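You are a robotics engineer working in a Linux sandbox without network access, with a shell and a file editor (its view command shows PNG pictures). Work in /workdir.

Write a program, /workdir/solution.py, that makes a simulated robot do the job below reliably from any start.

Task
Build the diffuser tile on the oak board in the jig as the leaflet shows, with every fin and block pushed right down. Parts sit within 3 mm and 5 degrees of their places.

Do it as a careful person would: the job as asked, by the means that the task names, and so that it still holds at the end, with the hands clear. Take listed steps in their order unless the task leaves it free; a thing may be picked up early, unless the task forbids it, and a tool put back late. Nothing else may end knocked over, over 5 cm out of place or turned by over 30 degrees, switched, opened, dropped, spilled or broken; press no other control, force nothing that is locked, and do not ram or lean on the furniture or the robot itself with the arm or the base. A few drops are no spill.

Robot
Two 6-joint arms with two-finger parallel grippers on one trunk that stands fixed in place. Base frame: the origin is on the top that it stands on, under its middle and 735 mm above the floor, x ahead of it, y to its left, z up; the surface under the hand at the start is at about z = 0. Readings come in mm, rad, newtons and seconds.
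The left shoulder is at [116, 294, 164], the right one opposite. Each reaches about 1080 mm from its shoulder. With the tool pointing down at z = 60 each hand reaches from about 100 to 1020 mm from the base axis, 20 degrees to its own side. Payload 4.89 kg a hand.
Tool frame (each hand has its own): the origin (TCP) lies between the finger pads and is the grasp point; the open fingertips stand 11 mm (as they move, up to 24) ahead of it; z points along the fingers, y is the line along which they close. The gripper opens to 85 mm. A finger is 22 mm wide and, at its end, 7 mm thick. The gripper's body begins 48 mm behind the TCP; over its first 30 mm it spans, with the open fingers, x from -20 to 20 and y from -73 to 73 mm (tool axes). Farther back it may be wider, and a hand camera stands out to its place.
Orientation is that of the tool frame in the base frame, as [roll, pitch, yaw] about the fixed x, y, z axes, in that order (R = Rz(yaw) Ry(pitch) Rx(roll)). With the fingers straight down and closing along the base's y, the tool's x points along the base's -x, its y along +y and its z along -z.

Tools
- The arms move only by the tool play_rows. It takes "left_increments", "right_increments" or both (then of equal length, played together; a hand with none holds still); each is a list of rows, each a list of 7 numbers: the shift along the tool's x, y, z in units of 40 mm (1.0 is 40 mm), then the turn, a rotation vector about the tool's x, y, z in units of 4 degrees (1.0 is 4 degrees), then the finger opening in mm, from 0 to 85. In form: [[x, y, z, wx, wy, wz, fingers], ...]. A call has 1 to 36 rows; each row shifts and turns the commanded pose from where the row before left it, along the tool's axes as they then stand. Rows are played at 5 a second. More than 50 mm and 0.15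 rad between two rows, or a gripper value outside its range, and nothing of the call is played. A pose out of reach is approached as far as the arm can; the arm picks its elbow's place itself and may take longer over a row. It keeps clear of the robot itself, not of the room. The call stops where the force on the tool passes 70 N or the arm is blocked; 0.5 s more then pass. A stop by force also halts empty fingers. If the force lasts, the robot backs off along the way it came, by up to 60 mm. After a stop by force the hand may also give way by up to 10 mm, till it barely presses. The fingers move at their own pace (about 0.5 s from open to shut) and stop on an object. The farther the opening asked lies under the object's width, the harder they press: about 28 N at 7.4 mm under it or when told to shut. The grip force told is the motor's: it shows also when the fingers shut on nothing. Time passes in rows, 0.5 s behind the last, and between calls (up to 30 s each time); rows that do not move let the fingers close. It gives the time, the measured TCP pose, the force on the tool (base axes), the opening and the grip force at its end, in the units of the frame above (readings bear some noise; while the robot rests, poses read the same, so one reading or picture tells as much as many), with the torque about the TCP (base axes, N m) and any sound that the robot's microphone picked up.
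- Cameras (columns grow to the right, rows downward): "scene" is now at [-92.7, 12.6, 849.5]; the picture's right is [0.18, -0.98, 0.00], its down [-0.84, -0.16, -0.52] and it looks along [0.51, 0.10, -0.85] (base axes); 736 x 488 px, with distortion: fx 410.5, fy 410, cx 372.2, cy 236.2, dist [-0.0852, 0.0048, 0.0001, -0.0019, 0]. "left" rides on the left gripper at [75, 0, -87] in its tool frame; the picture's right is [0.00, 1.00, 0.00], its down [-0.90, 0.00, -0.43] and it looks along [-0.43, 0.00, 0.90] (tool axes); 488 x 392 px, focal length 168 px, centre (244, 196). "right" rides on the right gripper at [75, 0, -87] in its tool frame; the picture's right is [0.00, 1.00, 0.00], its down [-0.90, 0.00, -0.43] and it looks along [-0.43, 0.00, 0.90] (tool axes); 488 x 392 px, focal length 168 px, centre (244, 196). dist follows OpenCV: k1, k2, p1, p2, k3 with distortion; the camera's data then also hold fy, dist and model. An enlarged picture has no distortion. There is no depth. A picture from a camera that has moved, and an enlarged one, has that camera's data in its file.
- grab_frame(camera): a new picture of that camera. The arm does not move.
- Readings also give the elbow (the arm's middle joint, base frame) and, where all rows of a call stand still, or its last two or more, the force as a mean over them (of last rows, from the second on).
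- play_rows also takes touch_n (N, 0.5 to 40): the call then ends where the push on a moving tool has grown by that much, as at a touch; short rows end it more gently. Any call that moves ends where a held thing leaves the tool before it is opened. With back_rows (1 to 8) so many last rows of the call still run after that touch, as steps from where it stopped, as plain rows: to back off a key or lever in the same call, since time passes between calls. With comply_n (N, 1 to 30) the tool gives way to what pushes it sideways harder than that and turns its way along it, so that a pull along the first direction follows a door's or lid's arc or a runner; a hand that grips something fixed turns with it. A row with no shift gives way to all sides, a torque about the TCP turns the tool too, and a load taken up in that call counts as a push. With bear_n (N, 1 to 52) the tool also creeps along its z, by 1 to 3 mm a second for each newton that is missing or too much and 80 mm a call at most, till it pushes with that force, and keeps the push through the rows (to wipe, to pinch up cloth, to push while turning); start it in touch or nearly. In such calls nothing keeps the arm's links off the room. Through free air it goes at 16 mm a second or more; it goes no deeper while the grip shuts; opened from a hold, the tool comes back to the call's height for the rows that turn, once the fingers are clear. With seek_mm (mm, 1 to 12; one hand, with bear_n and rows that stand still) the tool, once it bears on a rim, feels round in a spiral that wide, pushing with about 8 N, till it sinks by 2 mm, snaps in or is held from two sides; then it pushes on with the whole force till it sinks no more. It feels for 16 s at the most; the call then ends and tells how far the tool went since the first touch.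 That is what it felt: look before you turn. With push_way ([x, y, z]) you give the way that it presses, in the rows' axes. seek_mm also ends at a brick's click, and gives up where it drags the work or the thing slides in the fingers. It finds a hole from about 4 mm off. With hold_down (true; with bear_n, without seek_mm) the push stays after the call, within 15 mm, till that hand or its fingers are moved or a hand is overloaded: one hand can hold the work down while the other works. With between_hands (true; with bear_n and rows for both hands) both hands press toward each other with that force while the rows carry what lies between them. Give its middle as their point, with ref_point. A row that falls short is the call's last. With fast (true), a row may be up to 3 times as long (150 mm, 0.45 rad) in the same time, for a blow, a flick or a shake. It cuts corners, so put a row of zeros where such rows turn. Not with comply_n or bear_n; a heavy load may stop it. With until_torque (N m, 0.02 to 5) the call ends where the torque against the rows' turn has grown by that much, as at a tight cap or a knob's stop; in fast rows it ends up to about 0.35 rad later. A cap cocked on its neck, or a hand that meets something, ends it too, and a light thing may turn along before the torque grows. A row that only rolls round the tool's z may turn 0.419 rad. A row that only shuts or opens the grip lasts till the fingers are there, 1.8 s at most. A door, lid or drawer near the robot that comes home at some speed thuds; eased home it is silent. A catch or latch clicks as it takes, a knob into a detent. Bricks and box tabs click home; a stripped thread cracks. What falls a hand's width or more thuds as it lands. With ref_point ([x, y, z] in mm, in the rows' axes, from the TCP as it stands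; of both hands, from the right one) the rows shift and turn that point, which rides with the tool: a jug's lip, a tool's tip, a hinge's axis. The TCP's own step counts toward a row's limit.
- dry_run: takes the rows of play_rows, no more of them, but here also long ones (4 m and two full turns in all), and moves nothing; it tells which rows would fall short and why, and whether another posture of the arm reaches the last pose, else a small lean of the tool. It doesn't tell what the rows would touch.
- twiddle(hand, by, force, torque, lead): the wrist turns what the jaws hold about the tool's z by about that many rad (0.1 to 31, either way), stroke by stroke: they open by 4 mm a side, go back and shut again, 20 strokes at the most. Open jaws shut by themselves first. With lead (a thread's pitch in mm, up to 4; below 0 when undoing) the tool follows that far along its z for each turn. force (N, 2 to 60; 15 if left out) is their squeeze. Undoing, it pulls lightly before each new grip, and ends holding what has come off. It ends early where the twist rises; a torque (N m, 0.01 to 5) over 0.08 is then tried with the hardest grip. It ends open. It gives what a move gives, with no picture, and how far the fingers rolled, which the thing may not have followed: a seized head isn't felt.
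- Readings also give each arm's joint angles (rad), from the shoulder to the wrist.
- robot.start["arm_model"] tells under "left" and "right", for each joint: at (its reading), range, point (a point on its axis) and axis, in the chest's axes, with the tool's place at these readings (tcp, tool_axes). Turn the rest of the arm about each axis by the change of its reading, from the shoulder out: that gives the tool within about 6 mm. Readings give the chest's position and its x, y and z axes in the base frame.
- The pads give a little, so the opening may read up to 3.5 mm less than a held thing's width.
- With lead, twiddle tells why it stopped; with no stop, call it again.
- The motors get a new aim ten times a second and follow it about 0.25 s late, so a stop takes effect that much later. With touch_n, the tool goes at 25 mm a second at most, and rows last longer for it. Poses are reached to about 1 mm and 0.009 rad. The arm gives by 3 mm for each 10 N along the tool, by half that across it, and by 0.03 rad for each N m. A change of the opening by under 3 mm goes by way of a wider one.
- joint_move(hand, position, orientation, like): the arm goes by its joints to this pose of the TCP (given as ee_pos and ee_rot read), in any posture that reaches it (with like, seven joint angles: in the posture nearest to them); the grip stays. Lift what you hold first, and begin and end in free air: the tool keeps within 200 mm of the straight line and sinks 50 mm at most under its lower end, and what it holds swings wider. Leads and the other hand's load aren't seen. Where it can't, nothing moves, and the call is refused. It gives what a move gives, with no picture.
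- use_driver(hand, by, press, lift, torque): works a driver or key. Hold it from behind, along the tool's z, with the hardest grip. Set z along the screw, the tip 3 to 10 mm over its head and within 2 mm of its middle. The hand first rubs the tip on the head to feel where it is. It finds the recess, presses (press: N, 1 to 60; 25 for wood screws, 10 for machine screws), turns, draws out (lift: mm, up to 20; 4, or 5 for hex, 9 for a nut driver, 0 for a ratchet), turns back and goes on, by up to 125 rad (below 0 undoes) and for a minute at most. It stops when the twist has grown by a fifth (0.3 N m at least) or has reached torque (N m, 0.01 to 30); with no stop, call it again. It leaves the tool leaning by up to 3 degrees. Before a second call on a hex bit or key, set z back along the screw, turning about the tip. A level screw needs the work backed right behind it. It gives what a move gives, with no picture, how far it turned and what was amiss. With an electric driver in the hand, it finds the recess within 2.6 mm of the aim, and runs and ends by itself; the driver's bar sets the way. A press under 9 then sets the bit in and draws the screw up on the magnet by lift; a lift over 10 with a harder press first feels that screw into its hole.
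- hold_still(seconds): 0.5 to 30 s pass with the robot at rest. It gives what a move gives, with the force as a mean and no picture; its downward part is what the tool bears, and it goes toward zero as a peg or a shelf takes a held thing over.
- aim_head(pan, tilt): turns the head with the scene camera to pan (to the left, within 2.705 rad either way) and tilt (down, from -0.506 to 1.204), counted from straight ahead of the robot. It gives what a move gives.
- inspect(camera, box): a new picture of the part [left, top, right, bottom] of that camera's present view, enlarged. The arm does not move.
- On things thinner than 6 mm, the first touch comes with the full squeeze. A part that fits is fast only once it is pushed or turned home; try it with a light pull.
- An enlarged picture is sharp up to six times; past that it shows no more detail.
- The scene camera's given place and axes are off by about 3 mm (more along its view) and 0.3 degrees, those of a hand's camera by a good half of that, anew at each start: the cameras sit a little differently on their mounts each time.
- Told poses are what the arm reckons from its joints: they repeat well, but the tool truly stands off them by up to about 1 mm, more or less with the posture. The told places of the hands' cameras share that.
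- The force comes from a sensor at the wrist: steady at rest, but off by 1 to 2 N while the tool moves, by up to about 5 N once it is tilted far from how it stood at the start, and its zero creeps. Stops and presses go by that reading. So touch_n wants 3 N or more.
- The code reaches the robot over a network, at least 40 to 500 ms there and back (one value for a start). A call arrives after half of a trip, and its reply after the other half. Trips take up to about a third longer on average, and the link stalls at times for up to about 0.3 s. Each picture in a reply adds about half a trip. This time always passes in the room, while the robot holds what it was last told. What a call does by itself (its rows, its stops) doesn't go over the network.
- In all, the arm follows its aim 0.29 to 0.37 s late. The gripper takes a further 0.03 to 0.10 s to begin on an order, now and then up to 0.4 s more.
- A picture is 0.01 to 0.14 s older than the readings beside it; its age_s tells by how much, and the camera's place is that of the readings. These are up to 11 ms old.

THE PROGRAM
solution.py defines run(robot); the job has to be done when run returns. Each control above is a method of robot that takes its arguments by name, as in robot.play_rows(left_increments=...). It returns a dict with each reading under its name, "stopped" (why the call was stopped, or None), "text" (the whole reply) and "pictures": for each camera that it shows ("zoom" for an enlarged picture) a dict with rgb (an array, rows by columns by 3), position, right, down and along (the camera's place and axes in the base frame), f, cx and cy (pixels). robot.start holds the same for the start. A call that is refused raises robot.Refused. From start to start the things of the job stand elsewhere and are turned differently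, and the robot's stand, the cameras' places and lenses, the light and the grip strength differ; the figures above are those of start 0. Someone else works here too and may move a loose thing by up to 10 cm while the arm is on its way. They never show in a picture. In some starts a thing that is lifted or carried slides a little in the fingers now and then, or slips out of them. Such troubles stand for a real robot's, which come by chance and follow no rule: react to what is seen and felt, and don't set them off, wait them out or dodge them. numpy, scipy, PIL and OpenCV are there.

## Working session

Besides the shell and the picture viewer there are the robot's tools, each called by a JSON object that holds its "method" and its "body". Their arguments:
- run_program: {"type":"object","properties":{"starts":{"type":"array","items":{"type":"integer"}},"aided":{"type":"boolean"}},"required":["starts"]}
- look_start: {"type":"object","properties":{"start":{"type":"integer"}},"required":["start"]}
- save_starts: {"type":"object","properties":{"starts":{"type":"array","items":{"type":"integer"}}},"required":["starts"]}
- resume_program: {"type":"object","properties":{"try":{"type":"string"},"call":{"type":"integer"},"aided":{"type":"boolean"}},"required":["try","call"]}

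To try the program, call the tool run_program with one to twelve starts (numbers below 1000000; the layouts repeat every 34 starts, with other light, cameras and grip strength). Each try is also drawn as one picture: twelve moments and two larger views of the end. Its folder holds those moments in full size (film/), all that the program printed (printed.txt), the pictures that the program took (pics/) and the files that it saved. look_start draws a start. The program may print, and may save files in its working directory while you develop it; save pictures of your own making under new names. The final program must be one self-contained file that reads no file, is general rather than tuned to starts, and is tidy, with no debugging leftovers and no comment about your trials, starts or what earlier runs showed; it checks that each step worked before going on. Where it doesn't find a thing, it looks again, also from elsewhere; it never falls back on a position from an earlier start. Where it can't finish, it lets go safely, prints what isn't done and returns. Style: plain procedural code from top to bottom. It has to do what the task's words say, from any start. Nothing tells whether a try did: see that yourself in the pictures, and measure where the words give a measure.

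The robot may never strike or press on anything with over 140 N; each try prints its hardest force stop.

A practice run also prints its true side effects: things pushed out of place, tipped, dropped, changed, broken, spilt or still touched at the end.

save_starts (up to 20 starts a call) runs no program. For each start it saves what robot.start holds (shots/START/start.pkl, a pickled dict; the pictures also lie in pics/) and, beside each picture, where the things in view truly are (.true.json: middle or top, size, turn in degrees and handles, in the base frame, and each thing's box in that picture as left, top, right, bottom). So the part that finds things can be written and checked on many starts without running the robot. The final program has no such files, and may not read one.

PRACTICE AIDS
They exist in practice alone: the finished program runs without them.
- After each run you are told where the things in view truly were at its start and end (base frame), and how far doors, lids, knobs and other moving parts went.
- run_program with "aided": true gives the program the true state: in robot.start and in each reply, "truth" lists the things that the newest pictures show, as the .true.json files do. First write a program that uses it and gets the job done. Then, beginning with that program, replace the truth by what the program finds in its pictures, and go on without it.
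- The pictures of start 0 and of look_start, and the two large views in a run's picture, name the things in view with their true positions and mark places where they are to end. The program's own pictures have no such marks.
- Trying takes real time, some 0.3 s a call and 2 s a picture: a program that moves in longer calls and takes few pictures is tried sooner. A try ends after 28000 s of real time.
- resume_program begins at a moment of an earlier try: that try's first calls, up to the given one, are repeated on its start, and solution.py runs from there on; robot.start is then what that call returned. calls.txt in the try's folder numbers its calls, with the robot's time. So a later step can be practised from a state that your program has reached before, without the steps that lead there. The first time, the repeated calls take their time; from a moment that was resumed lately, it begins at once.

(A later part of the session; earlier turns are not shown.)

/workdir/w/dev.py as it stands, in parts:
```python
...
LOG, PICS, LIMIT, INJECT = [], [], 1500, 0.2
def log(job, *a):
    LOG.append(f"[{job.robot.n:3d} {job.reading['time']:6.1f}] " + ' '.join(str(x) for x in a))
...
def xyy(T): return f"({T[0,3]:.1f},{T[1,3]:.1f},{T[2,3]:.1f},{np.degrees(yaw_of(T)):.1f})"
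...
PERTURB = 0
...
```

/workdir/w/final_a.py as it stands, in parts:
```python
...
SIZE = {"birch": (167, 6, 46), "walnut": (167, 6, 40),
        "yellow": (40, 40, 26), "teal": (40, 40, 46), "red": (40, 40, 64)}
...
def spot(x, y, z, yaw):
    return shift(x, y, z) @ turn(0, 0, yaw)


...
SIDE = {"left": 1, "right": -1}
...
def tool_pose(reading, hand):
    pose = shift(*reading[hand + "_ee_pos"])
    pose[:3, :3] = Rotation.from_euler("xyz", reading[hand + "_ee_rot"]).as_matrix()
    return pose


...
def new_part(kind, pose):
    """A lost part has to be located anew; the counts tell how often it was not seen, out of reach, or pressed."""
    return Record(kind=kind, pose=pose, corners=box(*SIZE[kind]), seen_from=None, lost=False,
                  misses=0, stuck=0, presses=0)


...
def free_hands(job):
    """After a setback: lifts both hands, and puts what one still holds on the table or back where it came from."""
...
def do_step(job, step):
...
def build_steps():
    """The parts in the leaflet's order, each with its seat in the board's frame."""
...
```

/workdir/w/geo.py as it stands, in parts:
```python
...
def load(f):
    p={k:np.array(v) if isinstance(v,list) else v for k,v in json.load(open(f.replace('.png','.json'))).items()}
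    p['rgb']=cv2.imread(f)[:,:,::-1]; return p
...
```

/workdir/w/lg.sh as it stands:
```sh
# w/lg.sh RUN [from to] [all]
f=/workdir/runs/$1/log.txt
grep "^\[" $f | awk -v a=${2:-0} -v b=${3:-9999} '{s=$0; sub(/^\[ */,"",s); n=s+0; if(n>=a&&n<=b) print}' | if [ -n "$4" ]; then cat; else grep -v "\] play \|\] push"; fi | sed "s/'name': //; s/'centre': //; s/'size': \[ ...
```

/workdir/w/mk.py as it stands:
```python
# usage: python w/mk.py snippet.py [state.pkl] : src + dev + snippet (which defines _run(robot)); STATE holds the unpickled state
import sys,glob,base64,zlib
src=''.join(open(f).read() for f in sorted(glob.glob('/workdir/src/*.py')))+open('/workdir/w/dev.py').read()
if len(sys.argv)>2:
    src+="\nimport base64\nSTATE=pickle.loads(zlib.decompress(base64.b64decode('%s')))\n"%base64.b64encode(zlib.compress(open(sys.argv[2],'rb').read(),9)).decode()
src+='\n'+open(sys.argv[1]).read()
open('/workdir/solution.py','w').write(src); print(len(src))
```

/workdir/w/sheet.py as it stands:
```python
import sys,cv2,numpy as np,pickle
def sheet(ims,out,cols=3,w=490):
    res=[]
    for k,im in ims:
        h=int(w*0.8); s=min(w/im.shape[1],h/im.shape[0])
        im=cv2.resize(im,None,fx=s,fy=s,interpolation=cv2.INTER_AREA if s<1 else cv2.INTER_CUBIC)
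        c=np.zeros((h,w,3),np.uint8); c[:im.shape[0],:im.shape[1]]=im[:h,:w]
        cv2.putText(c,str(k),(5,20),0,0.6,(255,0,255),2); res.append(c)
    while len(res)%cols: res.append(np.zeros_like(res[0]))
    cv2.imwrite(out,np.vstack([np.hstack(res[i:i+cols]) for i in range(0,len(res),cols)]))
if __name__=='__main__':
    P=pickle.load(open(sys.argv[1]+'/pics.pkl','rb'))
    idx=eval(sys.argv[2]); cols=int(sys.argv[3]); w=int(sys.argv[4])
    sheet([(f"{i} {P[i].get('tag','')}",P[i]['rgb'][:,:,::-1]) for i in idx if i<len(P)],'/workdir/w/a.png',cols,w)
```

```bash
cd /workdir && sed -n 200,470p solution.py
```

```text
        if thing is not skip and not (load and thing is load.part):
            local = carry(inverse(thing.pose), centres)
            near = (np.abs(local) < np.abs(thing.corners).max(0) + radii[:, None] + AMPLE).all(-1)
            gaps[near] = np.minimum(gaps[near], beyond(thing, local[near]) - all_radii[near])
    robot, own = np.vstack([POST, pedestal(OTHER[hand]) + (0, 0, 0, 22)]), pedestal(hand)
    if berth:
        robot = np.vstack([robot, standing_balls(job, OTHER[hand]) + (0, 0, 0, berth)])
    hand_part = centres[:, LINK_BALLS - 2:], radii[LINK_BALLS - 2:]
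    return np.min([gaps.min(1), 250 * spare, ball_gaps(centres, radii, robot[:, :3], robot[:, 3]),
                   ball_gaps(*hand_part, own[:, :3], own[:, 3] + 10),
                   ball_gaps(*hand_part, centres[:, :TRUNK_BALLS], radii[:TRUNK_BALLS] + 10)], 0)


def room_for(job, hand, tools, opening, **options):
    """The least gap over these poses of the tool, once the other arm has made way."""
    return clearance(job, hand, np.array([posture_of(hand, tool) for tool in tools]), opening, **options).min()


# ---------------------------------------------------------------- moving

def tool_pose(reading, hand):
    pose = shift(*reading[hand + "_ee_pos"])
    pose[:3, :3] = Rotation.from_euler("xyz", reading[hand + "_ee_rot"]).as_matrix()
    return pose


def play(job, hand, tools, **options):
    """Plays the poses as rows. Returns whether a touch ended them; any other stop is a setback, as is a lost load."""
    for first in range(0, len(tools), 36):
        batch = [job.aim[hand], *tools[first:first + 36]]
        steps = [inverse(a) @ b for a, b in zip(batch, batch[1:])]
        rows = [np.r_[step[:3, 3] / 40, np.degrees(twist(step)) / 4, job.opening[hand]].tolist() for step in steps]
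        job.reading = job.robot.play_rows(**{hand + "_increments": rows}, **options)
        reached, stopped, load = tool_pose(job.reading, hand), job.reading["stopped"], job.load[hand]
        astray = np.linalg.norm(reached[:3, 3] - batch[-1][:3, 3]) > 12
        job.aim[hand] = reached if stopped or astray or "bear_n" in options else batch[-1]
        if load and job.reading[hand + "_width"] < load.size[1] - 4:
            load.part.pose, load.part.lost, job.load[hand] = reached @ load.pose, True, None
            raise Setback(f"the {load.part.kind} part slipped out of the fingers")
        if stopped and ("as much as was asked" in stopped or "seek_mm" in options):
            return True
        if stopped:
            raise Setback(stopped)
        if astray:
            break
    return False


def straight(job, hand, goal, stride=30, **options):
    step = inverse(job.aim[hand]) @ goal
    count = int(max(np.linalg.norm(step[:3, 3]) / stride, np.linalg.norm(twist(step)) / 0.12)) + 1
    return play(job, hand, [between(job.aim[hand], goal, (k + 1) / count) for k in range(count)], **options)


def set_fingers(job, hand, opening):
    if opening != job.opening[hand]:
        job.opening[hand] = opening
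        play(job, hand, [job.aim[hand]] * 3)


def settle(job, hand, goal):
    """Goes the last short way to a pose in free air, and corrects the aim by what the arm reports."""
    for _ in range(3):
        if not np.allclose(job.aim[hand], goal, atol=1e-4):
            straight(job, hand, goal)
        reached = tool_pose(job.reading, hand)
        job.aim[hand] = between(goal, reached, 0.7)
        if np.abs(reached - goal)[:3, 3].max() < 0.8 and np.linalg.norm(twist(inverse(goal) @ reached)) < 0.012:
            return


def leg(a, b, stride):
    """Postures from a to b, so close that no part of the hand goes much over stride from one to the next."""
    swing, reach, height, pitch, lean, roll = b - a
    length = np.linalg.norm([swing * (max(a[1], b[1]) + WRIST_OFFSET), reach, height]) + HAND * np.hypot(pitch, lean)
    count = int(max(length, 320 * (abs(swing + roll) + np.hypot(pitch, lean))) / stride) + 1
    return a + (b - a) * np.arange(1, count + 1)[:, None] / count


def stopovers(start, goal):
    """Postures to try on the way: above both ends at growing heights, then others at random."""
    for rise, end in itertools.product((0, 30, 70, 130, 220), (start, goal)):
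        yield np.r_[end[:2], max(min(start[2], 400), min(goal[2], 400)) + rise, end[3:]]
    chance = np.random.default_rng(0)
    for attempt in range(900):
        share = np.clip(chance.uniform(-0.4, 1.4, 6), 0, 1)
        spread = np.array([0.5, 150, 150, 0.15, 0.15, 0.5]) * min(0.2 + attempt / 200, 1.3)
        yield start + (goal - start) * share + chance.normal(0, spread) + (0, 0, 50, 0, 0, 0)


def route(job, hand, goal, berth):
    """Poses that lead the hand to a posture without touching anything, or None."""
    def gaps(*postures):
        return clearance(job, hand, np.vstack(postures), job.opening[hand], job.load[hand], berth=berth)

    def free(a, b):
        found = gaps(a, leg(a, b, 15))
        along = np.arange(len(found)) / 2
        return (found >= np.minimum(np.minimum(found[0] + along, found[-1] + along[::-1]) - 2, 10)).all()

    def poses(stops):
        return list(skeleton(hand, np.vstack([np.vstack([leg(a, b, 42), b]) for a, b in zip(stops, stops[1:])]))[1])

    start = posture_of(hand, job.aim[hand])
    if gaps(goal)[0] <= 0:
        return None
    if free(start, goal):
        return poses([start, goal])
    sides = [[start]], [[goal]]
    for stop in stopovers(start, goal):
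        if gaps(stop)[0] > 10:
            joined = []
            for ways in sides:
                nearest = sorted(ways, key=lambda way: 12 * len(way) + len(leg(way[-1], stop, 42)))[:3]
                way = next((way for way in nearest if free(way[-1], stop)), None)
                if way:
                    ways.append(way + [stop])
                    joined.append(ways[-1])
            if len(joined) == 2:
                return poses(joined[0] + joined[1][-2::-1])
    return None


def follow(job, hand, goal):
    """Takes the hand to a posture, wider round the other arm whenever the robot stops short; says if it got there."""
    for berth in (15, 50, 80):
        tools = route(job, hand, goal, berth)
        if tools is None:
            break
        play(job, hand, tools)
        if job.aim[hand] is tools[-1]:
            return True
    return False


def make_way(job, hand, postures):
    """Stands the other arm upright, facing so that this one has room for these postures."""
    other = OTHER[hand]
    centres, radii, _ = arm_balls(hand, postures, 85)
    now = posture_of(other, job.aim[other])

    def gap(posture):
        balls, sizes, _ = arm_balls(other, posture[None], 85)
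        return min(ball_gaps(centres, radii, balls[0], sizes).min(), 70)

    if now[2] > 650 and gap(now) >= 70:
        return
    stands = grid(now[0] + np.arange(-12, 13) / 4, (170, 280), [716], [0], [0], [0])
    stands = (stand for stand in sorted(stands, key=lambda s: 10 * abs(s[0] - now[0]) + s[1] / 100 - gap(s))
              if clearance(job, other, leg(np.r_[now[0], stand[1:]], stand, 20), 85).min() > 5)
    for stand in itertools.islice(stands, 8):
        if follow(job, other, stand):
            return


def travel(job, hand, goal):
    """Takes the hand through free air to a pose."""
    if not follow(job, hand, posture_of(hand, goal)):
        raise Setback("no free way")
    settle(job, hand, goal)


# ---------------------------------------------------------------- seeing

# A hand camera's pose in the tool's frame, before it is calibrated.
MOUNT = np.array([[0, -0.9026, -0.4305, 75], [1, 0, 0, 0], [0, -0.4305, 0.9026, -86.6], [0, 0, 0, 1]])
UNSEEN, UNKNOWN, TABLE, CARD, WOOD = range(5)
SHADE = {"birch": WOOD, "walnut": WOOD, "yellow": 5, "teal": 6, "red": 7}
TABLE_TINT, GLARE = np.array([0.81, 1.0, 1.2]), 250


def project(view, points, mount=None):
    local = carry(inverse(view.tool @ (view.mount if mount is None else mount)), points)
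    return local[..., :2] * (view.f / np.maximum(local[..., 2:], 1)) + view.centre


def table_tint(rgb):
    """The camera's colour cast, judged by the table, which is the bluest large thing in view."""
    pixels = rgb[::2, ::2].reshape(-1, 3) + 4.0
    pixels = pixels[(pixels[:, 2] > 0.6 * pixels[:, 2].mean()) & (pixels[:, 0] < GLARE)]
    table = pixels[np.argsort(pixels[:, 0] / pixels[:, 2])[:3000]]
    for _ in range(3):
        tint = np.median(table / table[:, 1:2], 0) / TABLE_TINT
        red, green, blue = (pixels / tint).T
        table = pixels[(blue > 1.13 * red) & (blue > 1.03 * green)]
    return tint


def shades(rgb, tint):
    """Sorts the pixels by colour; a channel that is clipped by glare counts as no darker than the other two."""
    balanced = (rgb + 4.0) / tint / 255
    balanced = np.where(rgb > GLARE, balanced.max(2, keepdims=True), balanced)
    smooth = cv2.GaussianBlur(balanced.astype(np.float32), (0, 0), 0.7)
    hue, strength, light = cv2.split(cv2.cvtColor(smooth, cv2.COLOR_RGB2HSV))
    hue = (hue + 75) % 360 - 75
    rules = ((UNKNOWN, light < 0.07), (CARD, (strength < 0.15) & (light > 0.5)),
             (TABLE, (hue > 200) & (hue < 235) & (strength > 0.18)),
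             (SHADE["teal"], (hue > 160) & (hue <= 200) & (strength > 0.24)),
             (SHADE["red"], (hue < 14) & (strength > 0.25)),
             (SHADE["yellow"], (hue > 38.5) & (hue < 61) & (strength > 0.55)),
             (WOOD, (hue > 0) & (hue < 62) & (strength > 0.15)))
    return np.select([rule for _, rule in rules], [shade for shade, _ in rules], UNKNOWN).astype(np.uint8)


def look(job, hand, window=None):
    """A picture from a hand's camera, with each pixel sorted by colour and the robot blanked out."""
    if window:
        picture = job.robot.inspect(camera=hand, box=list(window))["pictures"]["zoom"]
    else:
        picture = job.robot.grab_frame(camera=hand)["pictures"][hand]
    rgb = np.asarray(picture["rgb"])
    if not window or not job.tints[hand]:
        job.tints[hand].append(table_tint(rgb))
    view = Record(rgb=rgb, tool=tool_pose(job.reading, hand), mount=job.mount[hand], f=picture["f"],
                  centre=np.array([picture["cx"], picture["cy"]]) - 0.5,
                  shades=shades(rgb, np.median(job.tints[hand], 0)))
    rows, columns = np.indices(rgb.shape[:2])
    across, down = np.abs(columns - view.centre[0]) / view.f, (rows - view.centre[1]) / view.f
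    view.shades[(down > 0.06) & ((across > (job.reading[hand + "_width"] / 2 - 2) / 135) | (down > 0.55))] = UNSEEN
    own_arm = standing_balls(job, hand)[:LINK_BALLS - 2]
    balls = np.vstack([own_arm, standing_balls(job, OTHER[hand]), *map(pedestal, SIDE)])
    balls = balls[carry(inverse(view.tool @ view.mount), balls[:, :3])[:, 2] > 1.5 * balls[:, 3]]
    view.shades[silhouettes(view, [ball[:3] + WAYS * ball[3] * 1.3 for ball in balls])] = UNSEEN
    return view


def silhouettes(view, bodies):
    """Marks the pixels that any of these convex bodies, each given by its corners, takes up."""
    marks = np.zeros(view.shades.shape, np.uint8)
    for corners in bodies:
        cv2.fillConvexPoly(marks, cv2.convexHull(np.clip(project(view, corners), -9000, 9000).astype(np.int32)), 1)
    return marks > 0


def swollen(thing, margin):
    return carry(thing.pose, (thing.corners[:, None] + margin * WAYS).reshape(-1, 3))


def shades_at(views, points):
    found = []
    for view in views:
        pixel = np.clip(project(view, points) + 1.5, 0, np.array(view.shades.shape[::-1]) + 1).astype(int)
        found.append(np.pad(view.shades, 1)[pixel[..., 1], pixel[..., 0]])
    return np.array(found)


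def match(views, pattern, places):
    """How well a pattern fits at each (x, y, yaw): its inside has its colour, and some view sees past its outline."""
    def seen(points):
        cos, sin = np.cos(places[:, 2:]), np.sin(places[:, 2:])
        x, y, z = points.T
        return shades_at(views, np.stack(np.broadcast_arrays(places[:, :1] + cos * x - sin * y,
                                                             places[:, 1:2] + sin * x + cos * y, z), -1))

    inside, around = seen(pattern.inside), seen(pattern.around)
    filled = np.isin(inside, pattern.shades).sum(0) / np.maximum((inside != UNSEEN).sum(0), 1)
    hollow = (inside == TABLE).sum(0) > 0.27 * (inside != UNSEEN).sum(0)
    free = np.where((around == TABLE).any(0), 1, 0.6 * ~np.isin(around, [UNSEEN, *pattern.shades]).all(0))
    in_view = [np.maximum((shown != UNSEEN).any(0).mean(1), 0.7) for shown in (inside, around)]
    return np.mean(filled * ~hollow, 1) / in_view[0] * (1 - np.mean(hollow, 1)) * np.mean(free, 1) / in_view[1]


def refine(views, pattern, place):
    """Climbs from a rough (x, y, yaw) to the best fit nearby."""
    steps = grid(*[np.arange(-2, 3)] * 3) * (1, 1, 1 / np.abs(pattern.around[:, :2]).max())
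    for stride in pattern.stride * np.array([0.5, 0.35, 0.2, 0.1, 0.05]):
        places = place + steps * stride
        scores = match(views, pattern, places)
        coarse = stride > 0.3 * pattern.stride
        place = places[scores.argmax()] if coarse else places[scores > scores.max() - 2e-3].mean(0)
    return Record(score=scores.max(), pose=spot(place[0], place[1], 0, place[2]))
```

```bash
cd /workdir && sed -n 470,826p solution.py
```

```text
    return Record(score=scores.max(), pose=spot(place[0], place[1], 0, place[2]))


def search(views, pattern, middle, extent, count=1):
    """The best separate fits of a pattern within extent (x, y) either way of a pose, the best first."""
    places = carry(middle, grid(*[np.arange(-half, half + 1, pattern.stride) for half in extent], [0])) * (1, 1, 0)
    probes = ring(3 * pattern.stride, 3 * pattern.stride, pattern.inside[:, 2].mean(), 2)
    core = shades_at(views, places[:, None] + probes)
    places = places[np.isin(core, pattern.shades).sum((0, 2)) > 0.12 * (core != UNSEEN).sum((0, 2))]
    turns = np.arange(0, pattern.symmetry, 1.2 * pattern.stride / np.abs(pattern.around[:, :2]).max())
    scores = np.concatenate([match(views, pattern, places + (0, 0, yaw)) for yaw in turns])
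    places = np.vstack([places + (0, 0, yaw) for yaw in turns])
    fits = []
    while len(fits) < 4 + 4 * count and np.any(scores > 0.05):
        rough = places[scores.argmax()]
        fits.append(refine(views, pattern, rough))
        alike = np.cos((places[:, 2] - rough[2]) * 2 * np.pi / pattern.symmetry) > 0
        scores[alike & (np.hypot(*(places - rough)[:, :2].T) < pattern.apart / 2)] = 0
    kept = []
    for fit in sorted(fits, key=lambda fit: -fit.score):
        if fit.score > pattern.least and all(distance(fit.pose, other.pose) > pattern.apart for other in kept):
            kept.append(fit)
    return kept[:count]


def ring(length, width, height, count):
    """Points along the four sides of a rectangle."""
    along = np.linspace(-0.4, 0.4, count)
    return np.vstack([grid(along * length, (-width / 2, width / 2), [height]),
                      grid((-length / 2, length / 2), along * width, [height])])


def leaflet_pattern():
    def on_card(across, up):
        x, share = grid(across, up).T
        return np.c_[x, -97 + 151 * share, 265 * share]

    up = np.linspace(0.1, 0.95, 6)
    inside = np.vstack([ring(400, 175, 1, 5), on_card((-200, 200), up),
                        on_card(np.linspace(-160, 160, 7), (0.05, 0.85, 0.95))])
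    around = np.vstack([ring(445, 220, 0, 6), on_card((-222, 222), up),
                        on_card(np.linspace(-190, 190, 7), (1.05, 1.2))])
    return Record(inside=inside, around=around, shades=[CARD], stride=24, symmetry=2 * np.pi, apart=330, least=0.25)


def board_pattern():
    return Record(inside=np.vstack([ring(182, 182, BOARD_TOP, 6), ring(90, 90, BOARD_TOP, 2)]),
                  around=np.vstack([ring(150, 204, BOARD_TOP, 6)[:12], ring(204, 150, BOARD_TOP, 6)[12:]]),
                  shades=[WOOD, SHADE["yellow"]], stride=10, symmetry=np.pi / 2, apart=100, least=0.72)


def rack_pattern():
    inside = np.vstack([grid((-78, -60, -40, 0, 40, 60, 78), RACK_LANES, [36]),
                        grid((-45, 0, 45), (-36, 0, 36), [RACK_FLOOR])])
    around = np.vstack([grid((-75, 75), (-72, -36, 0, 36, 72), (25, 42)), grid((-92, 92), RACK_LANES, [36]),
                        grid((-45, -15, 15, 45), (-76, 76), [10])])
    return Record(inside=inside, around=around, shades=[WOOD, SHADE["yellow"], SHADE["red"]], stride=8, symmetry=np.pi,
                  apart=140, least=0.62)


def block_pattern(kind, size, gaps):
    """A block that takes up this length, width and height, probed at these gaps from its faces."""
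    length, width, height = size
    inside = [ring(length - 2 * gap, width - 2 * gap, z, 3) for gap in gaps for z in (gap, height - gap)]
    around = [ring(length + 2 * gap, width + 2 * gap, z, 3) for gap in gaps for z in (0, height)]
    return Record(inside=np.vstack(inside), around=np.vstack(around), shades=[SHADE[kind]], stride=6,
                  symmetry=np.pi / 2 if length == width else np.pi, apart=38, least=0.25)


def fin_pattern(top):
    """A standing fin, told by the end at its -x, which overhangs the table."""
    end = np.array([-82, -80, -77, -64])
    return Record(inside=np.vstack([grid(end, (-2, -1, 1, 2), [top]), grid(np.linspace(-50, 80, 6), [0], [top])]),
                  around=np.vstack([grid(end, (-6, -4, 4, 6), [top]), grid((-90, -87, -85), (-1.5, 0, 1.5), [top])]),
                  shades=[UNKNOWN, CARD, WOOD, SHADE["yellow"], SHADE["red"]])


def outline(corners, spacing):
    """Points along a chain of corners, each paired with one just ahead of it."""
    pairs = []
    for a, b in zip(np.array(corners, float), np.array(corners[1:], float)):
        count = max(3, round(np.linalg.norm(b - a) / spacing))
        shares = np.arange(1, count + 1) / (count + 1)
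        pairs += [(a + (b - a) * share, a + (b - a) * (share + 0.01)) for share in shares]
    return np.array(pairs)


def nearest_edges(view, pairs, reach, signed):
    """For pairs of pixels along edges: the sharpest step across each, its normal, and whether it is a clear one."""
    along = pairs[:, 1] - pairs[:, 0]
    along /= np.linalg.norm(along, axis=1, keepdims=True)
    normal = along[:, ::-1] * (-1, 1)
    offsets = np.arange(-reach - 1, reach + 1.1, 0.5)
    pixels = (pairs[:, :1] + normal[:, None] * offsets[:, None]).astype(np.float32)
    picture = cv2.GaussianBlur(view.rgb.astype(np.float32), (0, 0), 1.0)
    profile = np.mean([cv2.remap(picture, pixels + np.float32(aside * along[:, None]), None, cv2.INTER_LINEAR,
                                 borderMode=cv2.BORDER_REPLICATE) for aside in (-2, 0, 2)], 0)
    steps = profile[:, 2:] - profile[:, :-2]
    steps = steps.mean(2) if signed else np.linalg.norm(steps, axis=2) / np.sqrt(3)
    best = np.clip(steps.argmax(1), 1, steps.shape[1] - 2)
    before, peak, after = (steps[np.arange(len(best)), best + k] for k in (-1, 0, 1))
    offset = offsets[best + 1] + 0.25 * (before - after) / np.minimum(before - 2 * peak + after, -1e-6)
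    inside = ((pairs[:, 0] > reach + 3) & (pairs[:, 0] < np.array(picture.shape[1::-1]) - reach - 3)).all(1)
    return pairs[:, 0] + normal * offset[:, None], normal, inside & (peak > 1.5) & (peak >= before) & (peak >= after)


def fit_edges(views, pixels_of, numbers, stiffness, reaches, signed):
    """Adjusts numbers till the edges pixels_of(view, numbers) lie on the pictures' own; also gives how many then do."""
    expected = numbers.copy()

    def misses(trial):
        return [((pixels_of(view, trial)[:, 0] - found) * normal).sum(1) * clear
                for view, (found, normal, clear) in zip(views, edges)]

    for reach in reaches:
        edges = [nearest_edges(view, pixels_of(view, numbers), reach, signed) for view in views]
        numbers = least_squares(lambda trial: np.concatenate([*misses(trial), (trial - expected) * stiffness]),
                                numbers, loss="soft_l1", f_scale=reach / 6).x
    return numbers, np.mean([(np.abs(miss) < 1) & clear for miss, (_, _, clear) in zip(misses(numbers), edges)])


# ---------------------------------------------------------------- finding things

SURVEY_HEIGHT, CLOSE_WINDOW = 480, (114, 50, 374, 259)


def new_part(kind, pose):
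    """A lost part has to be located anew; the counts tell how often it was not seen, out of reach, or pressed."""
    return Record(kind=kind, pose=pose, corners=box(*SIZE[kind]), seen_from=None, lost=False,
                  misses=0, stuck=0, presses=0)


def hide_leaflets(job, views):
    fronts = [carry(leaflet, np.minimum(LEAFLET, (np.inf, 54, np.inf))) for leaflet in job.leaflets]
    for view in views:
        view.shades[silhouettes(view, fronts)] = UNSEEN


def wood_as_yellow(job, view):
    """The view with whatever has the colour of wood, but lies away from all wooden things, taken for glaring yellow."""
    things = [thing for thing in job.fixtures + job.parts if thing.kind in ("board", "jig", "rack", *FINS)]
    wooden = silhouettes(view, [swollen(thing, 5) for thing in things])
    return Record(**{**vars(view), "shades": np.where((view.shades == WOOD) & ~wooden, SHADE["yellow"], view.shades)})


def look_around(job):
    """Raises both hands where they stand and looks all round from there."""
    for hand in SIDE:
        straight(job, hand, shift(0, 0, max(SURVEY_HEIGHT - job.aim[hand][2, 3], 0)) @ job.aim[hand])
    views = []
    for hand in SIDE:
        stand = posture_of(hand, job.aim[hand])
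        for roll in (2.9, 1.5, 0, -1.5):
            if follow(job, hand, np.r_[stand[:5], roll]):
                views.append(look(job, hand))
    return views


def go(job, hand, goal, also=()):
    """Travels to a pose once the other arm is out of the way of it and of the poses in also."""
    ends = np.array([posture_of(hand, tool) for tool in (job.aim[hand], goal, *also)])
    make_way(job, hand, np.vstack([leg(ends[0], ends[1], 120), ends[1:]]))
    travel(job, hand, goal)


def look_from(job, hand, tool, window):
    """A picture from a pose of the tool; None if the hand does not get there."""
    job.opening[hand] = 85
    try:
        go(job, hand, tool)
    except Setback:
        return None
    return look(job, hand, window)


def look_at(job, point, favourite, height=400, aside=(0, 0), window=None):
    """A picture of a point, with the camera as nearly above it, or that far aside, as a hand gets; or None."""
    options = []
    for hand in SIDE:
        now = posture_of(hand, job.aim[hand])
        postures = grid(np.arange(-1.9, 2, 0.1), np.arange(270, 860, 45), [height + HAND - SHOULDER_HEIGHT],
                        [0], [0], np.arange(-3, 4) * 0.8)
        cameras = skeleton(hand, postures)[1] @ MOUNT
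        x, y, z = (inverse(cameras) @ np.r_[point, 1]).T[:3]
        cost = (np.linalg.norm(cameras[:, :2, 3] - point[:2] - aside, axis=1) + 150 * np.abs(y / z + 0.5)
                + 250 * (hand != favourite) + 10 * np.abs(postures[:, 5] - now[5]))
        framed = np.flatnonzero((np.abs(x) < (0.5 if window else 0.9) * z) & (y < -0.15 * z) & (y > -0.9 * z))
        framed = framed[np.argsort(cost[framed])][:200]
        if len(framed):
            options += [(cost[k], hand, cameras[k]) for k in framed[clearance(job, hand, postures[framed], 85) > 20]]
    options.sort(key=lambda option: option[0])
    for _, hand, camera in options[:4]:
        view = look_from(job, hand, camera @ inverse(MOUNT), window)
        if view:
            return view
    return None


def find_fixtures(job, views):
    """Finds the leaflets, the board and the racks with their fins; returns whether all of them are there."""
    table = shift(520, 0, 0), (680, 850)
    boards = search(views, board_pattern(), *table)
    job.leaflets = [fit.pose for fit in search(views, leaflet_pattern(), *table, 4)
                    if all(150 < distance(fit.pose, board.pose) < 480 for board in boards)][:2]
    job.fixtures = [Record(kind="leaflet", pose=pose, corners=(LEAFLET[:, None] + 12 * WAYS).reshape(-1, 3))
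                    for pose in job.leaflets]
    if not boards or not job.leaflets:
        return False
    behind = np.mean(job.leaflets, 0)[:3, 3] - boards[0].pose[:3, 3]
    job.board = max((boards[0].pose @ turn(0, 0, k * np.pi / 2) for k in range(4)),
                    key=lambda pose: pose[:3, 1] @ behind)
    job.room_behind = ROOM_BEHIND
    racks = [fit.pose for fit in search(views, rack_pattern(), job.board, (450, 350), 2)]
    job.fixtures += [Record(kind="board", pose=job.board, corners=box(190, 190, BOARD_TOP)),
                     Record(kind="door", pose=job.board @ shift(DOOR - 200, 0, -100), corners=box(400, 4000, 2000))]
    job.fixtures += [Record(kind="jig", pose=job.board @ shift(*corner), corners=box(40, 40, 10))
                     for corner in grid((-90, 90), (-90, 90), [0])]
    job.fixtures += [Record(kind="rack", pose=pose, corners=box(124, 128, RACK_TOP)) for pose in racks]
    racks.sort(key=lambda pose: -brightness(views, carry(pose, grid(np.linspace(-75, 75, 11), RACK_LANES, (30, 40)))))
    job.parts = [new_part(kind, pose @ shift(0, y, RACK_FLOOR)) for kind, pose in zip(FINS, racks) for y in RACK_LANES]
    leaflets_behind = all((inverse(job.board) @ pose)[1, 3] > 120 for pose in job.leaflets)
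    return len(job.leaflets) == len(racks) == 2 and leaflets_behind


def brightness(views, points):
    """How light the darker ones of these points look."""
    levels = []
    for view in views:
        pixels = project(view, points[~np.isin(shades_at([view], points)[0], (UNSEEN, TABLE, CARD))]).astype(int)
        levels += list(view.rgb[pixels[:, 1], pixels[:, 0], 1])
    return np.percentile(levels or [0], 20)


def find_blocks(job, views, middle, extent, gaps):
    """Brings the standing blocks up to date with what these pictures show around a pose; gives those seen."""
    views, seen = [wood_as_yellow(job, view) for view in views], []
    for kind in BLOCKS:
        fits = search(views, block_pattern(kind, SIZE[kind], gaps), middle, extent, 6)
        fits = [fit for fit in fits if fit.score > 0.45 and on_table(job, fit.pose)
                and np.abs((inverse(job.board) @ fit.pose)[:2, 3]).max() > 100]
        for part in [part for part in job.parts if part.kind == kind]:
            bare = (shades_at(views, middle_of(part) + ring(24, 24, 0, 2)) == TABLE).any(0).mean() > 0.6
            if not stands_well(part):
                fits = [fit for fit in fits if distance(part.pose, fit.pose) > 50]
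            elif bare or any(distance(part.pose, fit.pose) < 36 for fit in fits):
                job.parts = without(job.parts, part)
        seen += [new_part(kind, fit.pose) for fit in fits[:3]]
    job.parts += seen
    return seen


def fit_block(view, kind, guess):
    """The pose of a standing block, fitted from a guess to the edges of its top and of the sides in view."""
    length, _, height = SIZE[kind]
    eye = carry(inverse(guess), (view.tool @ view.mount)[:3, 3])
    corners = np.array([(-1, -1), (1, -1), (1, 1), (-1, 1), (-1, -1)]) * length / 2
    chains = [[(*corner, height) for corner in corners]]
    chains += [[(*a, height), (*a, 0), (*b, 0), (*b, height)] for a, b in zip(corners, corners[1:])
               if eye[:2] @ (a + b) / length > 0.75 * length]
    edges = np.vstack([outline(chain, 5) for chain in chains])
    inward = ((0, 0, height / 2) - edges) / (length / 2, length / 2, height / 2)

    def pose_of(numbers):
        return guess @ spot(*numbers[:2], 0, numbers[2] / length)

    def pixels_of(view, numbers):
        return project(view, carry(pose_of(numbers), edges + numbers[3] * inward))

    starts = np.c_[np.vstack([(0, 0, 0), 4 * np.eye(3), -4 * np.eye(3)]), np.full(7, 0.5)]
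    fits = [fit_edges([view], pixels_of, start, np.array([0.1, 0.1, 0.1, 3]), (8, 5, 3, 2), False) for start in starts]
    numbers, share = max(fits, key=lambda fit: fit[1])
    return pose_of(numbers) if share > 0.5 else guess


def find_fin(view, kind, guess):
    """The pose of a fin that stands near a guess whose -x is toward the camera; or None."""
    length, width, height = SIZE[kind]
    places = carry(guess, grid(np.arange(-20, 21), np.arange(-12, 13), [0])) * (1, 1, 0) + (0, 0, yaw_of(guess))
    scores = match([view], fin_pattern(guess[2, 3] + height), places)
    if scores.max() < 0.6:
        return None
    x, y, yaw = places[scores > scores.max() - 0.01].mean(0)
    sides = np.vstack([outline(grid((-length / 2, length / 2), [y], [height]), 4) for y in (-width / 2, width / 2)])
    end = outline([(-length / 2, side, height) for side in (-2.5, 2.5)], 0.7)

    def pose_of(numbers):
        return spot(x, y, guess[2, 3], yaw) @ spot(numbers[0] - 75, numbers[1], 0, numbers[2] / 80) @ shift(75, 0, 0)

    def fit(edges, numbers, stiffness, reaches):
        return fit_edges([view], lambda view, trial: project(view, carry(pose_of(trial), edges)), np.array(numbers),
                         np.array(stiffness), reaches, False)

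    fits = [fit(sides, (0, 0, skew), (9, 3, 1), (3, 2, 2)) for skew in np.arange(-4.5, 4.6, 1.5)]
    aligned, _ = max(fits, key=lambda found: found[1])
    return pose_of(fit(end, aligned, (0.1, 99, 99), (12, 3))[0])


def on_table(job, pose):
    """Whether a place lies on the table, in front of the leaflets' backs and not under the robot's shoulders."""
    x, y, _ = (inverse(job.board) @ pose)[:3, 3]
    return -400 < y < 300 and abs(x) < 625 and all(distance(pose, shift(*shoulder(hand))) > 85 for hand in SIDE)


def search_table(job, views):
    """Adds views from other places till the board, the racks and the leaflets are all found."""
    for point in grid((500, 300, 700), (0, 250, -250), [0]):
        if find_fixtures(job, views):
            return
        views += filter(None, [look_at(job, point, "left" if len(views) % 2 else "right", SURVEY_HEIGHT)])
    raise Setback("the board, the racks and the leaflets were not all found")


def survey(job):
    views = look_around(job)
    search_table(job, views)
    for point in carry(job.board, grid((-400, 0, 400), [-20], [0])):
        views += filter(None, [look_at(job, point, "left" if point[1] > -60 else "right")])
    search_table(job, views)
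    hide_leaflets(job, views)
    job.views = views
    find_blocks(job, views, job.board, (780, 480), (4, 7))


def calibrate(job, hand, height):
    """Fits the board's place and the camera's mount to the grooves as seen from all round; says if that worked."""
    tools = [job.board @ shift(0, 0, height) @ DOWN @ turn(0, 0, k * np.pi / 4) for k in range(8)]
    tools = [tool for tool in tools if room_for(job, hand, [tool], 85) > 10]
    tools.sort(key=lambda tool: posture_of(hand, tool)[5])
    spread = np.linspace(0, len(tools) - 1, min(4, len(tools))).round().astype(int)
    views = list(filter(None, [look_from(job, hand, tools[k], CLOSE_WINDOW) for k in spread]))
    if len(views) < 3:
        return False
    rim = grid((-84, 84), (-3.45, 3.45), [BOARD_TOP])[[0, 2, 3, 1, 0]]
    grooves = np.vstack([outline(rim + (0, y, 0), 11) for y in LANES])

    def poses(numbers):
        mount = shift(*MOUNT[:3, 3] + numbers[3:6]) @ turn(*numbers[6:] / 200, 0) @ shift(*-MOUNT[:3, 3]) @ MOUNT
        return job.board @ spot(*numbers[:2], 0, numbers[2] / 100), mount

    def pixels_of(view, numbers):
        board, mount = poses(numbers)
        return project(view, carry(board, grooves), mount)

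    numbers, share = fit_edges(views, pixels_of, np.zeros(8), np.r_[0, 0, 0, [0.2] * 5], (16, 12, 8, 5, 3, 3), True)
    if share < 0.5:
        return False
    board, job.mount[hand] = poses(numbers)
    job.boards[hand] = raised(board, np.clip(press(job, hand, board @ shift(0, 0, BOARD_TOP), 12), -2, 2))
    straight(job, hand, raised(job.aim[hand], 80))
    return True
# ---------------------------------------------------------------- finding a part that may lie any way up

WIDE_WINDOW = (104, 0, 384, 225)
SLOT_WIDTH, SLOT_DEPTH = 6.6, 20


def middle_of(part):
```

```bash
cd /workdir && cp -r src w/src_043 && printf 'INJECT = 0\nONLY = FINS\n' > w/s1.py && python3 w/mk.py w/s1.py && python3 -c "import solution"
```

```text
91897
```

{"method": "run_program", "body": {"starts": [220,228], "aided": true}}

```text
start 220: the program ran to its end; ended at 369 s after 177 calls; force stops 0; side effects: none; picture: runs/045_start220/film.png
truly, at the start (base frame, mm): birch fin middle [733.0, 117.0, 29.0], turned -166.0 degrees; walnut fin middle [382.0, 62.0, 26.0], turned -93.0 degrees; birch fin middle [741.0, 82.0, 29.0], turned -166.0 degrees; walnut fin middle [347.0, 64.0, 26.0], turned -93.0 degrees; birch fin middle [750.0, 47.0, 29.0], turned -166.0 degrees; walnut fin middle [311.0, 66.0, 26.0], turned -93.0 degrees; birch fin middle [759.0, 12.0, 29.0], turned -166.0 degrees; walnut fin middle [275.0, 68.0, 26.0], turned -93.0 degrees; medium teal block middle [281.0, 209.0, 23.0], turned -144.0 degrees; short yellow block middle [947.0, 183.0, 13.0], turned -151.0 degrees; tall red block middle [87.0, 138.0, 32.0], turned 94.0 degrees; short yellow block middle [924.0, -47.0, 13.0], turned 173.0 degrees; tall red block middle [214.0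, 12.0, 32.0], turned 137.0 degrees; medium teal block middle [115.0, 20.0, 23.0], turned -157.0 degrees; tall red block middle [887.0, 80.0, 32.0], turned 164.0 degrees; medium teal block middle [202.0, 178.0, 23.0], turned -176.0 degrees
truly, at the end (base frame, mm): birch fin middle [530.0, 5.0, 35.0], turned 180.0 degrees; walnut fin middle [601.0, 75.0, 38.0], turned -90.0 degrees; birch fin middle [530.0, 52.0, 35.0], turned -180.0 degrees; walnut fin middle [554.0, 75.0, 38.0], turned -90.0 degrees; birch fin middle [530.0, 99.0, 35.0], turned -180.0 degrees; walnut fin middle [507.0, 75.0, 38.0], turned -90.0 degrees; birch fin middle [531.0, 145.0, 35.0], turned -180.0 degrees; walnut fin middle [460.0, 75.0, 38.0], turned -90.0 degrees; medium teal block middle [281.0, 209.0, 23.0], turned -144.0 degrees; short yellow block middle [947.0, 183.0, 13.0], turned -151.0 degrees; tall red block middle [87.0, 138.0, 32.0], turned 94.0 degrees; short yellow block middle [924.0, -47.0, 13.0], turned 173.0 degrees; tall red block middle [214.0, 12.0, 32.0], turned 137.0 degrees; medium teal block middle [115.0, 20.0, 23.0], turned -157.0 degrees; tall red block middle [887.0, 80.0, 32.0], turned 164.0 degrees; medium teal block middle [202.0, 178.0, 23.0], turned -176.0 degrees
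Stopped: dev stop. Not done: yellow block of the back row, teal block of the back row, red block of the back row, yellow block of the middle row, teal block of the middle row, red block of the middle row, yellow block of the front row, teal block of the front row, red block of the front row.
calls 177 pics 23 [174  365.0]

start 228: the program ran to its end; ended at 376 s after 176 calls; force stops 0; side effects: none; picture: runs/045_start228/film.png
truly, at the start (base frame, mm): birch fin middle [745.0, 199.0, 29.0], turned -173.0 degrees; walnut fin middle [398.0, 49.0, 26.0], turned -97.0 degrees; birch fin middle [749.0, 164.0, 29.0], turned -173.0 degrees; walnut fin middle [363.0, 53.0, 26.0], turned -97.0 degrees; birch fin middle [754.0, 128.0, 29.0], turned -173.0 degrees; walnut fin middle [327.0, 58.0, 26.0], turned -97.0 degrees; birch fin middle [758.0, 92.0, 29.0], turned -173.0 degrees; walnut fin middle [291.0, 63.0, 26.0], turned -97.0 degrees; medium teal block middle [185.0, 63.0, 23.0], turned 83.0 degrees; short yellow block middle [904.0, 236.0, 13.0], turned -150.0 degrees; tall red block middle [104.0, 127.0, 32.0], turned -153.0 degrees; short yellow block middle [945.0, 6.0, 13.0], turned -167.0 degrees; tall red block middle [219.0, -29.0, 32.0], turned -170.0 degrees; medium teal block middle [112.0, 55.0, 23.0], turned -164.0 degrees; tall red block middle [928.0, 104.0, 32.0], turned -169.0 degrees; medium teal block middle [270.0, 240.0, 23.0], turned 151.0 degrees
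truly, at the end (base frame, mm): birch fin middle [530.0, 145.0, 35.0], turned -180.0 degrees; walnut fin middle [601.0, 75.0, 38.0], turned -90.0 degrees; birch fin middle [530.0, 98.0, 35.0], turned -180.0 degrees; walnut fin middle [507.0, 75.0, 38.0], turned -90.0 degrees; birch fin middle [530.0, 51.0, 35.0], turned -180.0 degrees; walnut fin middle [460.0, 74.0, 38.0], turned -90.0 degrees; birch fin middle [530.0, 4.0, 35.0], turned -180.0 degrees; walnut fin middle [554.0, 75.0, 38.0], turned -90.0 degrees; medium teal block middle [185.0, 63.0, 23.0], turned 83.0 degrees; short yellow block middle [904.0, 236.0, 13.0], turned -150.0 degrees; tall red block middle [104.0, 127.0, 32.0], turned -153.0 degrees; short yellow block middle [945.0, 6.0, 13.0], turned -167.0 degrees; tall red block middle [219.0, -29.0, 32.0], turned -170.0 degrees; medium teal block middle [112.0, 55.0, 23.0], turned -164.0 degrees; tall red block middle [928.0, 104.0, 32.0], turned -169.0 degrees; medium teal block middle [270.0, 240.0, 23.0], turned 151.0 degrees
Stopped: dev stop. Not done: yellow block of the back row, teal block of the back row, red block of the back row, yellow block of the middle row, teal block of the middle row, red block of the middle row, yellow block of the front row, teal block of the front row, red block of the front row.
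calls 176 pics 24 [173  372.1]
```

```bash
cd /workdir && cp w/final_a.py solution.py; ls runs | tail -3
```

```text
044_start237
045_start220
045_start228
```

```bash
cd /workdir && cat w/sn.py; cat w/fitstate.py; sh w/lg.sh 045_start228 | grep "grasp\|look_closely" | tail -9; sh w/lg.sh 045_start220 | grep "grasp\|look_closely\|calib" | head -5; sed -n '160,186p' runs/044_start228/calls.txt | tr '\n' ';'; echo; sed -n '48,135p' runs/043_start220/calls.txt | tr '\n' ';'
```

```text
INJECT=0; PERTURB=0
def _run(robot):
    job=STATE; job.robot=robot; job.reading=robot.start; job.aim={h:tool_pose(job.reading,h) for h in SIDE}
    steps=build_steps()[sum(f.kind in SIZE for f in job.fixtures):]
    try: do_step(job,steps[0])
    except Setback as e: print('FAILED',e)
    print('\n'.join(l[:150] for l in LOG if '] play' not in l and '] push' not in l))
# fitstate.py RUN lastpic : state of the job at that fit, with the fit applied -> w/st.pkl
exec(open('/workdir/w/off.py').read())
import zlib
S,F=pickle.load(open(f'/workdir/runs/{sys.argv[1]}/states.pkl','rb'))
if sys.argv[2][0]=='#':
    f=[f for f in F if f['pics'][-1]==int(sys.argv[2][1:])][0]
    job=pickle.loads(f['state']); p=job.parts[f['index']]; p.pose,p.lost=f['pose'],False; p.pose=levelled(p)
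else: job=pickle.loads(S[int(sys.argv[2])])
job.views=pickle.loads(zlib.decompress(S['views']))
pickle.dump(job,open('/workdir/w/st.pkl','wb'))
[109  242.8] look_closely #19 l w(398.0,48.1,6.0,-97.4) err[-0.  -0.9 -0. ] -0
[113  252.7] grasp l walnut [167.   6.  40.] (398.0,48.1,49.9,82.6) tilt 0 open 28.0 gap 5 w 6.0 
[127  277.6] look_closely #20 l w(362.0,53.2,6.0,-97.6) err[-0.   0.2  0. ] -1
[129  279.8] look_closely #21 l w(290.7,62.4,6.0,-97.5) err[-0.3 -0.6  0. ] -0
[133  289.6] grasp l walnut [167.   6.  40.] (290.7,62.4,49.9,82.5) tilt 0 open 28.0 gap 9 w 6.0 
[144  311.2] look_closely #22 l w(362.4,53.0,6.0,-97.5) err[ 0.4 -0.   0. ] -0
[149  322.6] grasp l walnut [167.   6.  40.] (362.4,53.0,49.9,82.5) tilt 0 open 28.0 gap 5 w 6.0 
[160  343.3] look_closely #23 l w(326.8,57.7,6.0,-97.5) err[-0.2 -0.3  0. ] -0
[164  353.3] grasp l walnut [167.   6.  40.] (326.8,57.7,49.9,82.5) tilt 0 open 28.0 gap 9 w 6.0 
[ 43  111.9] calibrate left True board (530.0,75.1,-0.3,179.9) mount [ 75.2   0.3 -86.5]
[ 46  117.5] look_closely #15 l b(732.9,117.4,6.0,13.8) err[-0.1  0.4  0. ] -0
[ 50  127.2] grasp l birch [167.   6.  46.] (732.9,117.4,55.9,-166.2) tilt 0 open 28.0 gap 7 w 5.9 
[ 63  148.9] look_closely #16 l b(741.4,82.5,6.0,13.7) err[0.4 0.5 0. ] -0
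[ 67  158.6] grasp l birch [167.   6.  46.] (741.4,82.5,55.9,-166.3) tilt 0 open 28.0 gap 7 w 5.9 
160 352.1 s play_rows;161 354.0 s play_rows;162 356.1 s play_rows;163 358.5 s play_rows;164 359.6 s play_rows;165 359.9 s inspect;166 364.3 s play_rows;167 364.6 s inspect;168 367.0 s play_rows;169 367.3 s inspect;170 378.3 s play_rows;171 383.0 s play_rows;172 384.1 s play_rows;173 385.2 s play_rows;174 388.7 s play_rows;175 390.2 s play_rows;176 391.3 s play_rows;177 393.1 s play_rows;178 395.2 s play_rows;179 399.6 s play_rows;180 403.3 s play_rows;181 404.4 s play_rows;182 405.6 s play_rows;183 405.9 s inspect;184 408.6 s play_rows;185 409.0 s inspect;186 411.5 s play_rows;
48 125.8 s play_rows;49 127.8 s play_rows;50 128.0 s inspect;51 132.2 s play_rows;52 132.5 s inspect;53 134.5 s play_rows;54 134.8 s inspect;55 144.2 s play_rows;56 144.4 s inspect;57 146.5 s play_rows;58 150.2 s play_rows;59 151.8 s play_rows;60 153.9 s play_rows;61 156.3 s play_rows;62 157.8 s play_rows;63 160.4 s play_rows;64 162.6 s play_rows;65 164.0 s play_rows;66 165.9 s play_rows;67 168.2 s play_rows;68 169.8 s play_rows;69 171.1 s play_rows;70 173.9 s play_rows;71 174.1 s inspect;72 178.2 s play_rows;73 178.4 s inspect;74 180.2 s play_rows;75 180.5 s inspect;76 191.2 s play_rows;77 192.3 s play_rows;78 192.5 s inspect;79 194.6 s play_rows;80 198.3 s play_rows;81 199.9 s play_rows;82 202.0 s play_rows;83 204.3 s play_rows;84 205.4 s play_rows;85 206.9 s play_rows;86 209.6 s play_rows;87 211.3 s play_rows;88 212.8 s play_rows;89 214.5 s play_rows;90 216.8 s play_rows;91 218.3 s play_rows;92 219.6 s play_rows;93 222.4 s play_rows;94 223.5 s play_rows;95 223.7 s inspect;96 227.8 s play_rows;97 228.0 s inspect;98 229.9 s play_rows;99 231.0 s play_rows;100 231.2 s inspect;101 242.7 s play_rows;102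 242.9 s inspect;103 247.0 s play_rows;104 247.2 s inspect;105 249.3 s play_rows;106 249.5 s inspect;107 261.8 s play_rows;108 262.9 s play_rows;109 264.0 s play_rows;110 269.3 s play_rows;111 274.8 s play_rows;112 276.9 s play_rows;113 285.1 s play_rows;114 286.2 s play_rows;115 287.3 s play_rows;116 287.5 s inspect;117 295.8 s play_rows;118 297.5 s play_rows;119 298.6 s play_rows;120 298.8 s inspect;121 301.6 s play_rows;122 302.7 s play_rows;123 303.8 s play_rows;124 304.0 s inspect;125 314.1 s play_rows;126 314.3 s inspect;127 316.8 s play_rows;128 317.9 s play_rows;129 318.1 s inspect;130 322.4 s play_rows;131 322.6 s inspect;132 338.0 s play_rows;133 343.1 s play_rows;134 348.6 s play_rows;135 350.7 s play_rows;
```

```bash
cd /workdir && cat w/off.py | head -30; cat > w/mkstate.py <<'E'
exec(open('/workdir/w/off.py').read().split('\n#cut')[0]) if False else None
import sys,glob,pickle,zlib
exec(''.join(open(f).read() for f in sorted(glob.glob('/workdir/src/*.py'))))
def make(run,kind,placed,standing,lost,out):
    S,F=pickle.load(open(f'/workdir/runs/{run}/states.pkl','rb'))
    for k in S:
        if k=='views': continue
        job=pickle.loads(S[k])
        if sum(f.kind in SIZE for f in job.fixtures)==placed: break
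    job.views=pickle.loads(zlib.decompress(S['views']))
    job.load=dict.fromkeys(SIDE); job.failures=[]
    job.parts=[p for p in job.parts if p.kind!=kind]
    for x,y,a in lost:
        p=new_part(kind,spot(x,y,6,np.radians(a))); p.lost=True; job.parts.append(p)
    for x,y,a in standing: job.parts.append(new_part(kind,spot(x,y,6,np.radians(a))))
    pickle.dump(job,open(out,'wb'))
make('045_start228','walnut',6,[(291,63,-97)],[(327,58,-97)],'/workdir/w/st228.pkl')
make('045_start220','birch',2,[(741.4,82.5,14)],[(733,117,14)],'/workdir/w/st220.pkl')
E
python3 w/mkstate.py
cat > w/sn2.py <<'E'
INJECT=0; PERTURB=0
def _run(robot):
    job=STATE; job.robot=robot; job.reading=robot.start; job.aim={h:tool_pose(job.reading,h) for h in SIDE}
    job.opening={h:(0 if job.reading[h+'_width']<3 else round(job.reading[h+'_width'])) for h in SIDE}
    job.opening={h:min(o,85) for h,o in job.opening.items()}
    steps=build_steps()[sum(f.kind in SIZE for f in job.fixtures):]
    try:
        free_hands(job)
        for step in [s for s in steps if s.kind==steps[0].kind]: do_step(job,step)
    except Setback as e: print('FAILED',e)
    print('\n'.join(l[:230] for l in LOG if '] play' not in l and '] push' not in l))
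_set=set_fingers
def set_fingers(job,hand,opening):
    was=job.opening[hand]; _set(job,hand,opening)
    if opening<was: log(job,'SHUT',hand,was,'->',opening,'w',job.reading[hand+'_width'],xyy(job.aim[hand]),'z',job.aim[hand][:3,2].round(2).tolist(),'y',job.aim[hand][:3,1].round(2).tolist(),job.reading[hand+'_ft_force'])
E
python3 w/mk.py w/sn2.py w/st228.pkl
```

```text
import sys,pickle,glob,time
src=''.join(open(f).read() for f in sorted(glob.glob('/workdir/src/*.py')))
exec(compile(src,'src','exec'))
sys.path.insert(0,'/workdir/w')
from sheet import sheet
np.set_printoptions(precision=1,suppress=True,linewidth=170)
COL=np.array([[0,0,0],[90,90,90],[160,90,40],[255,255,255],[60,130,190],[0,255,255],[160,200,0],[0,0,255],[255,0,255]],np.uint8)
class Fake:
    def grab_frame(s,camera): return {'pictures':{camera:s.p}}
    def inspect(s,camera,box): return {'pictures':{'zoom':s.p}}
def newjob():
    return Record(robot=Fake(),tints={h:[] for h in SIDE},mount={h:MOUNT for h in SIDE},opening={h:85 for h in SIDE},load={h:None for h in SIDE},fixtures=[],parts=[],aim={},failures=[],searches=0,boards={},room_behind=TABLE_BEHIND)
def view_of(job,p):
    job.robot.p=p; job.reading=p['r']; job.aim={h:tool_pose(p['r'],h) for h in SIDE}
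    return look(job,p['hand'],None if p['f']<170 else (0,0,1,1))
def draw(im,v,pts,c):
    for u in project(v,pts): 
        if abs(u).max()<5000: cv2.circle(im,(int(u[0]*8),int(u[1]*8)),8,c,-1,cv2.LINE_AA,3)
def truths(P):
    T={}
    for p in P:
        for t in p.get('truth') or []: T[(t['name'],*np.round(np.array(t['centre'])/8))]=t
    return list(T.values())
def load_run(run):
    P=pickle.load(open(glob.glob(f'/workdir/runs/{run}*/pics.pkl')[0],'rb'))
    for p in P: p['rgb']=cv2.imdecode(p['rgb'],1)[:,:,::-1].copy()
    return P
def view2(p):
    job=newjob(); job.mount[p['hand']]=p['mount']; job.tints[p['hand']]=[p['tint']]*9
    return view_of(job,p)
151513
```

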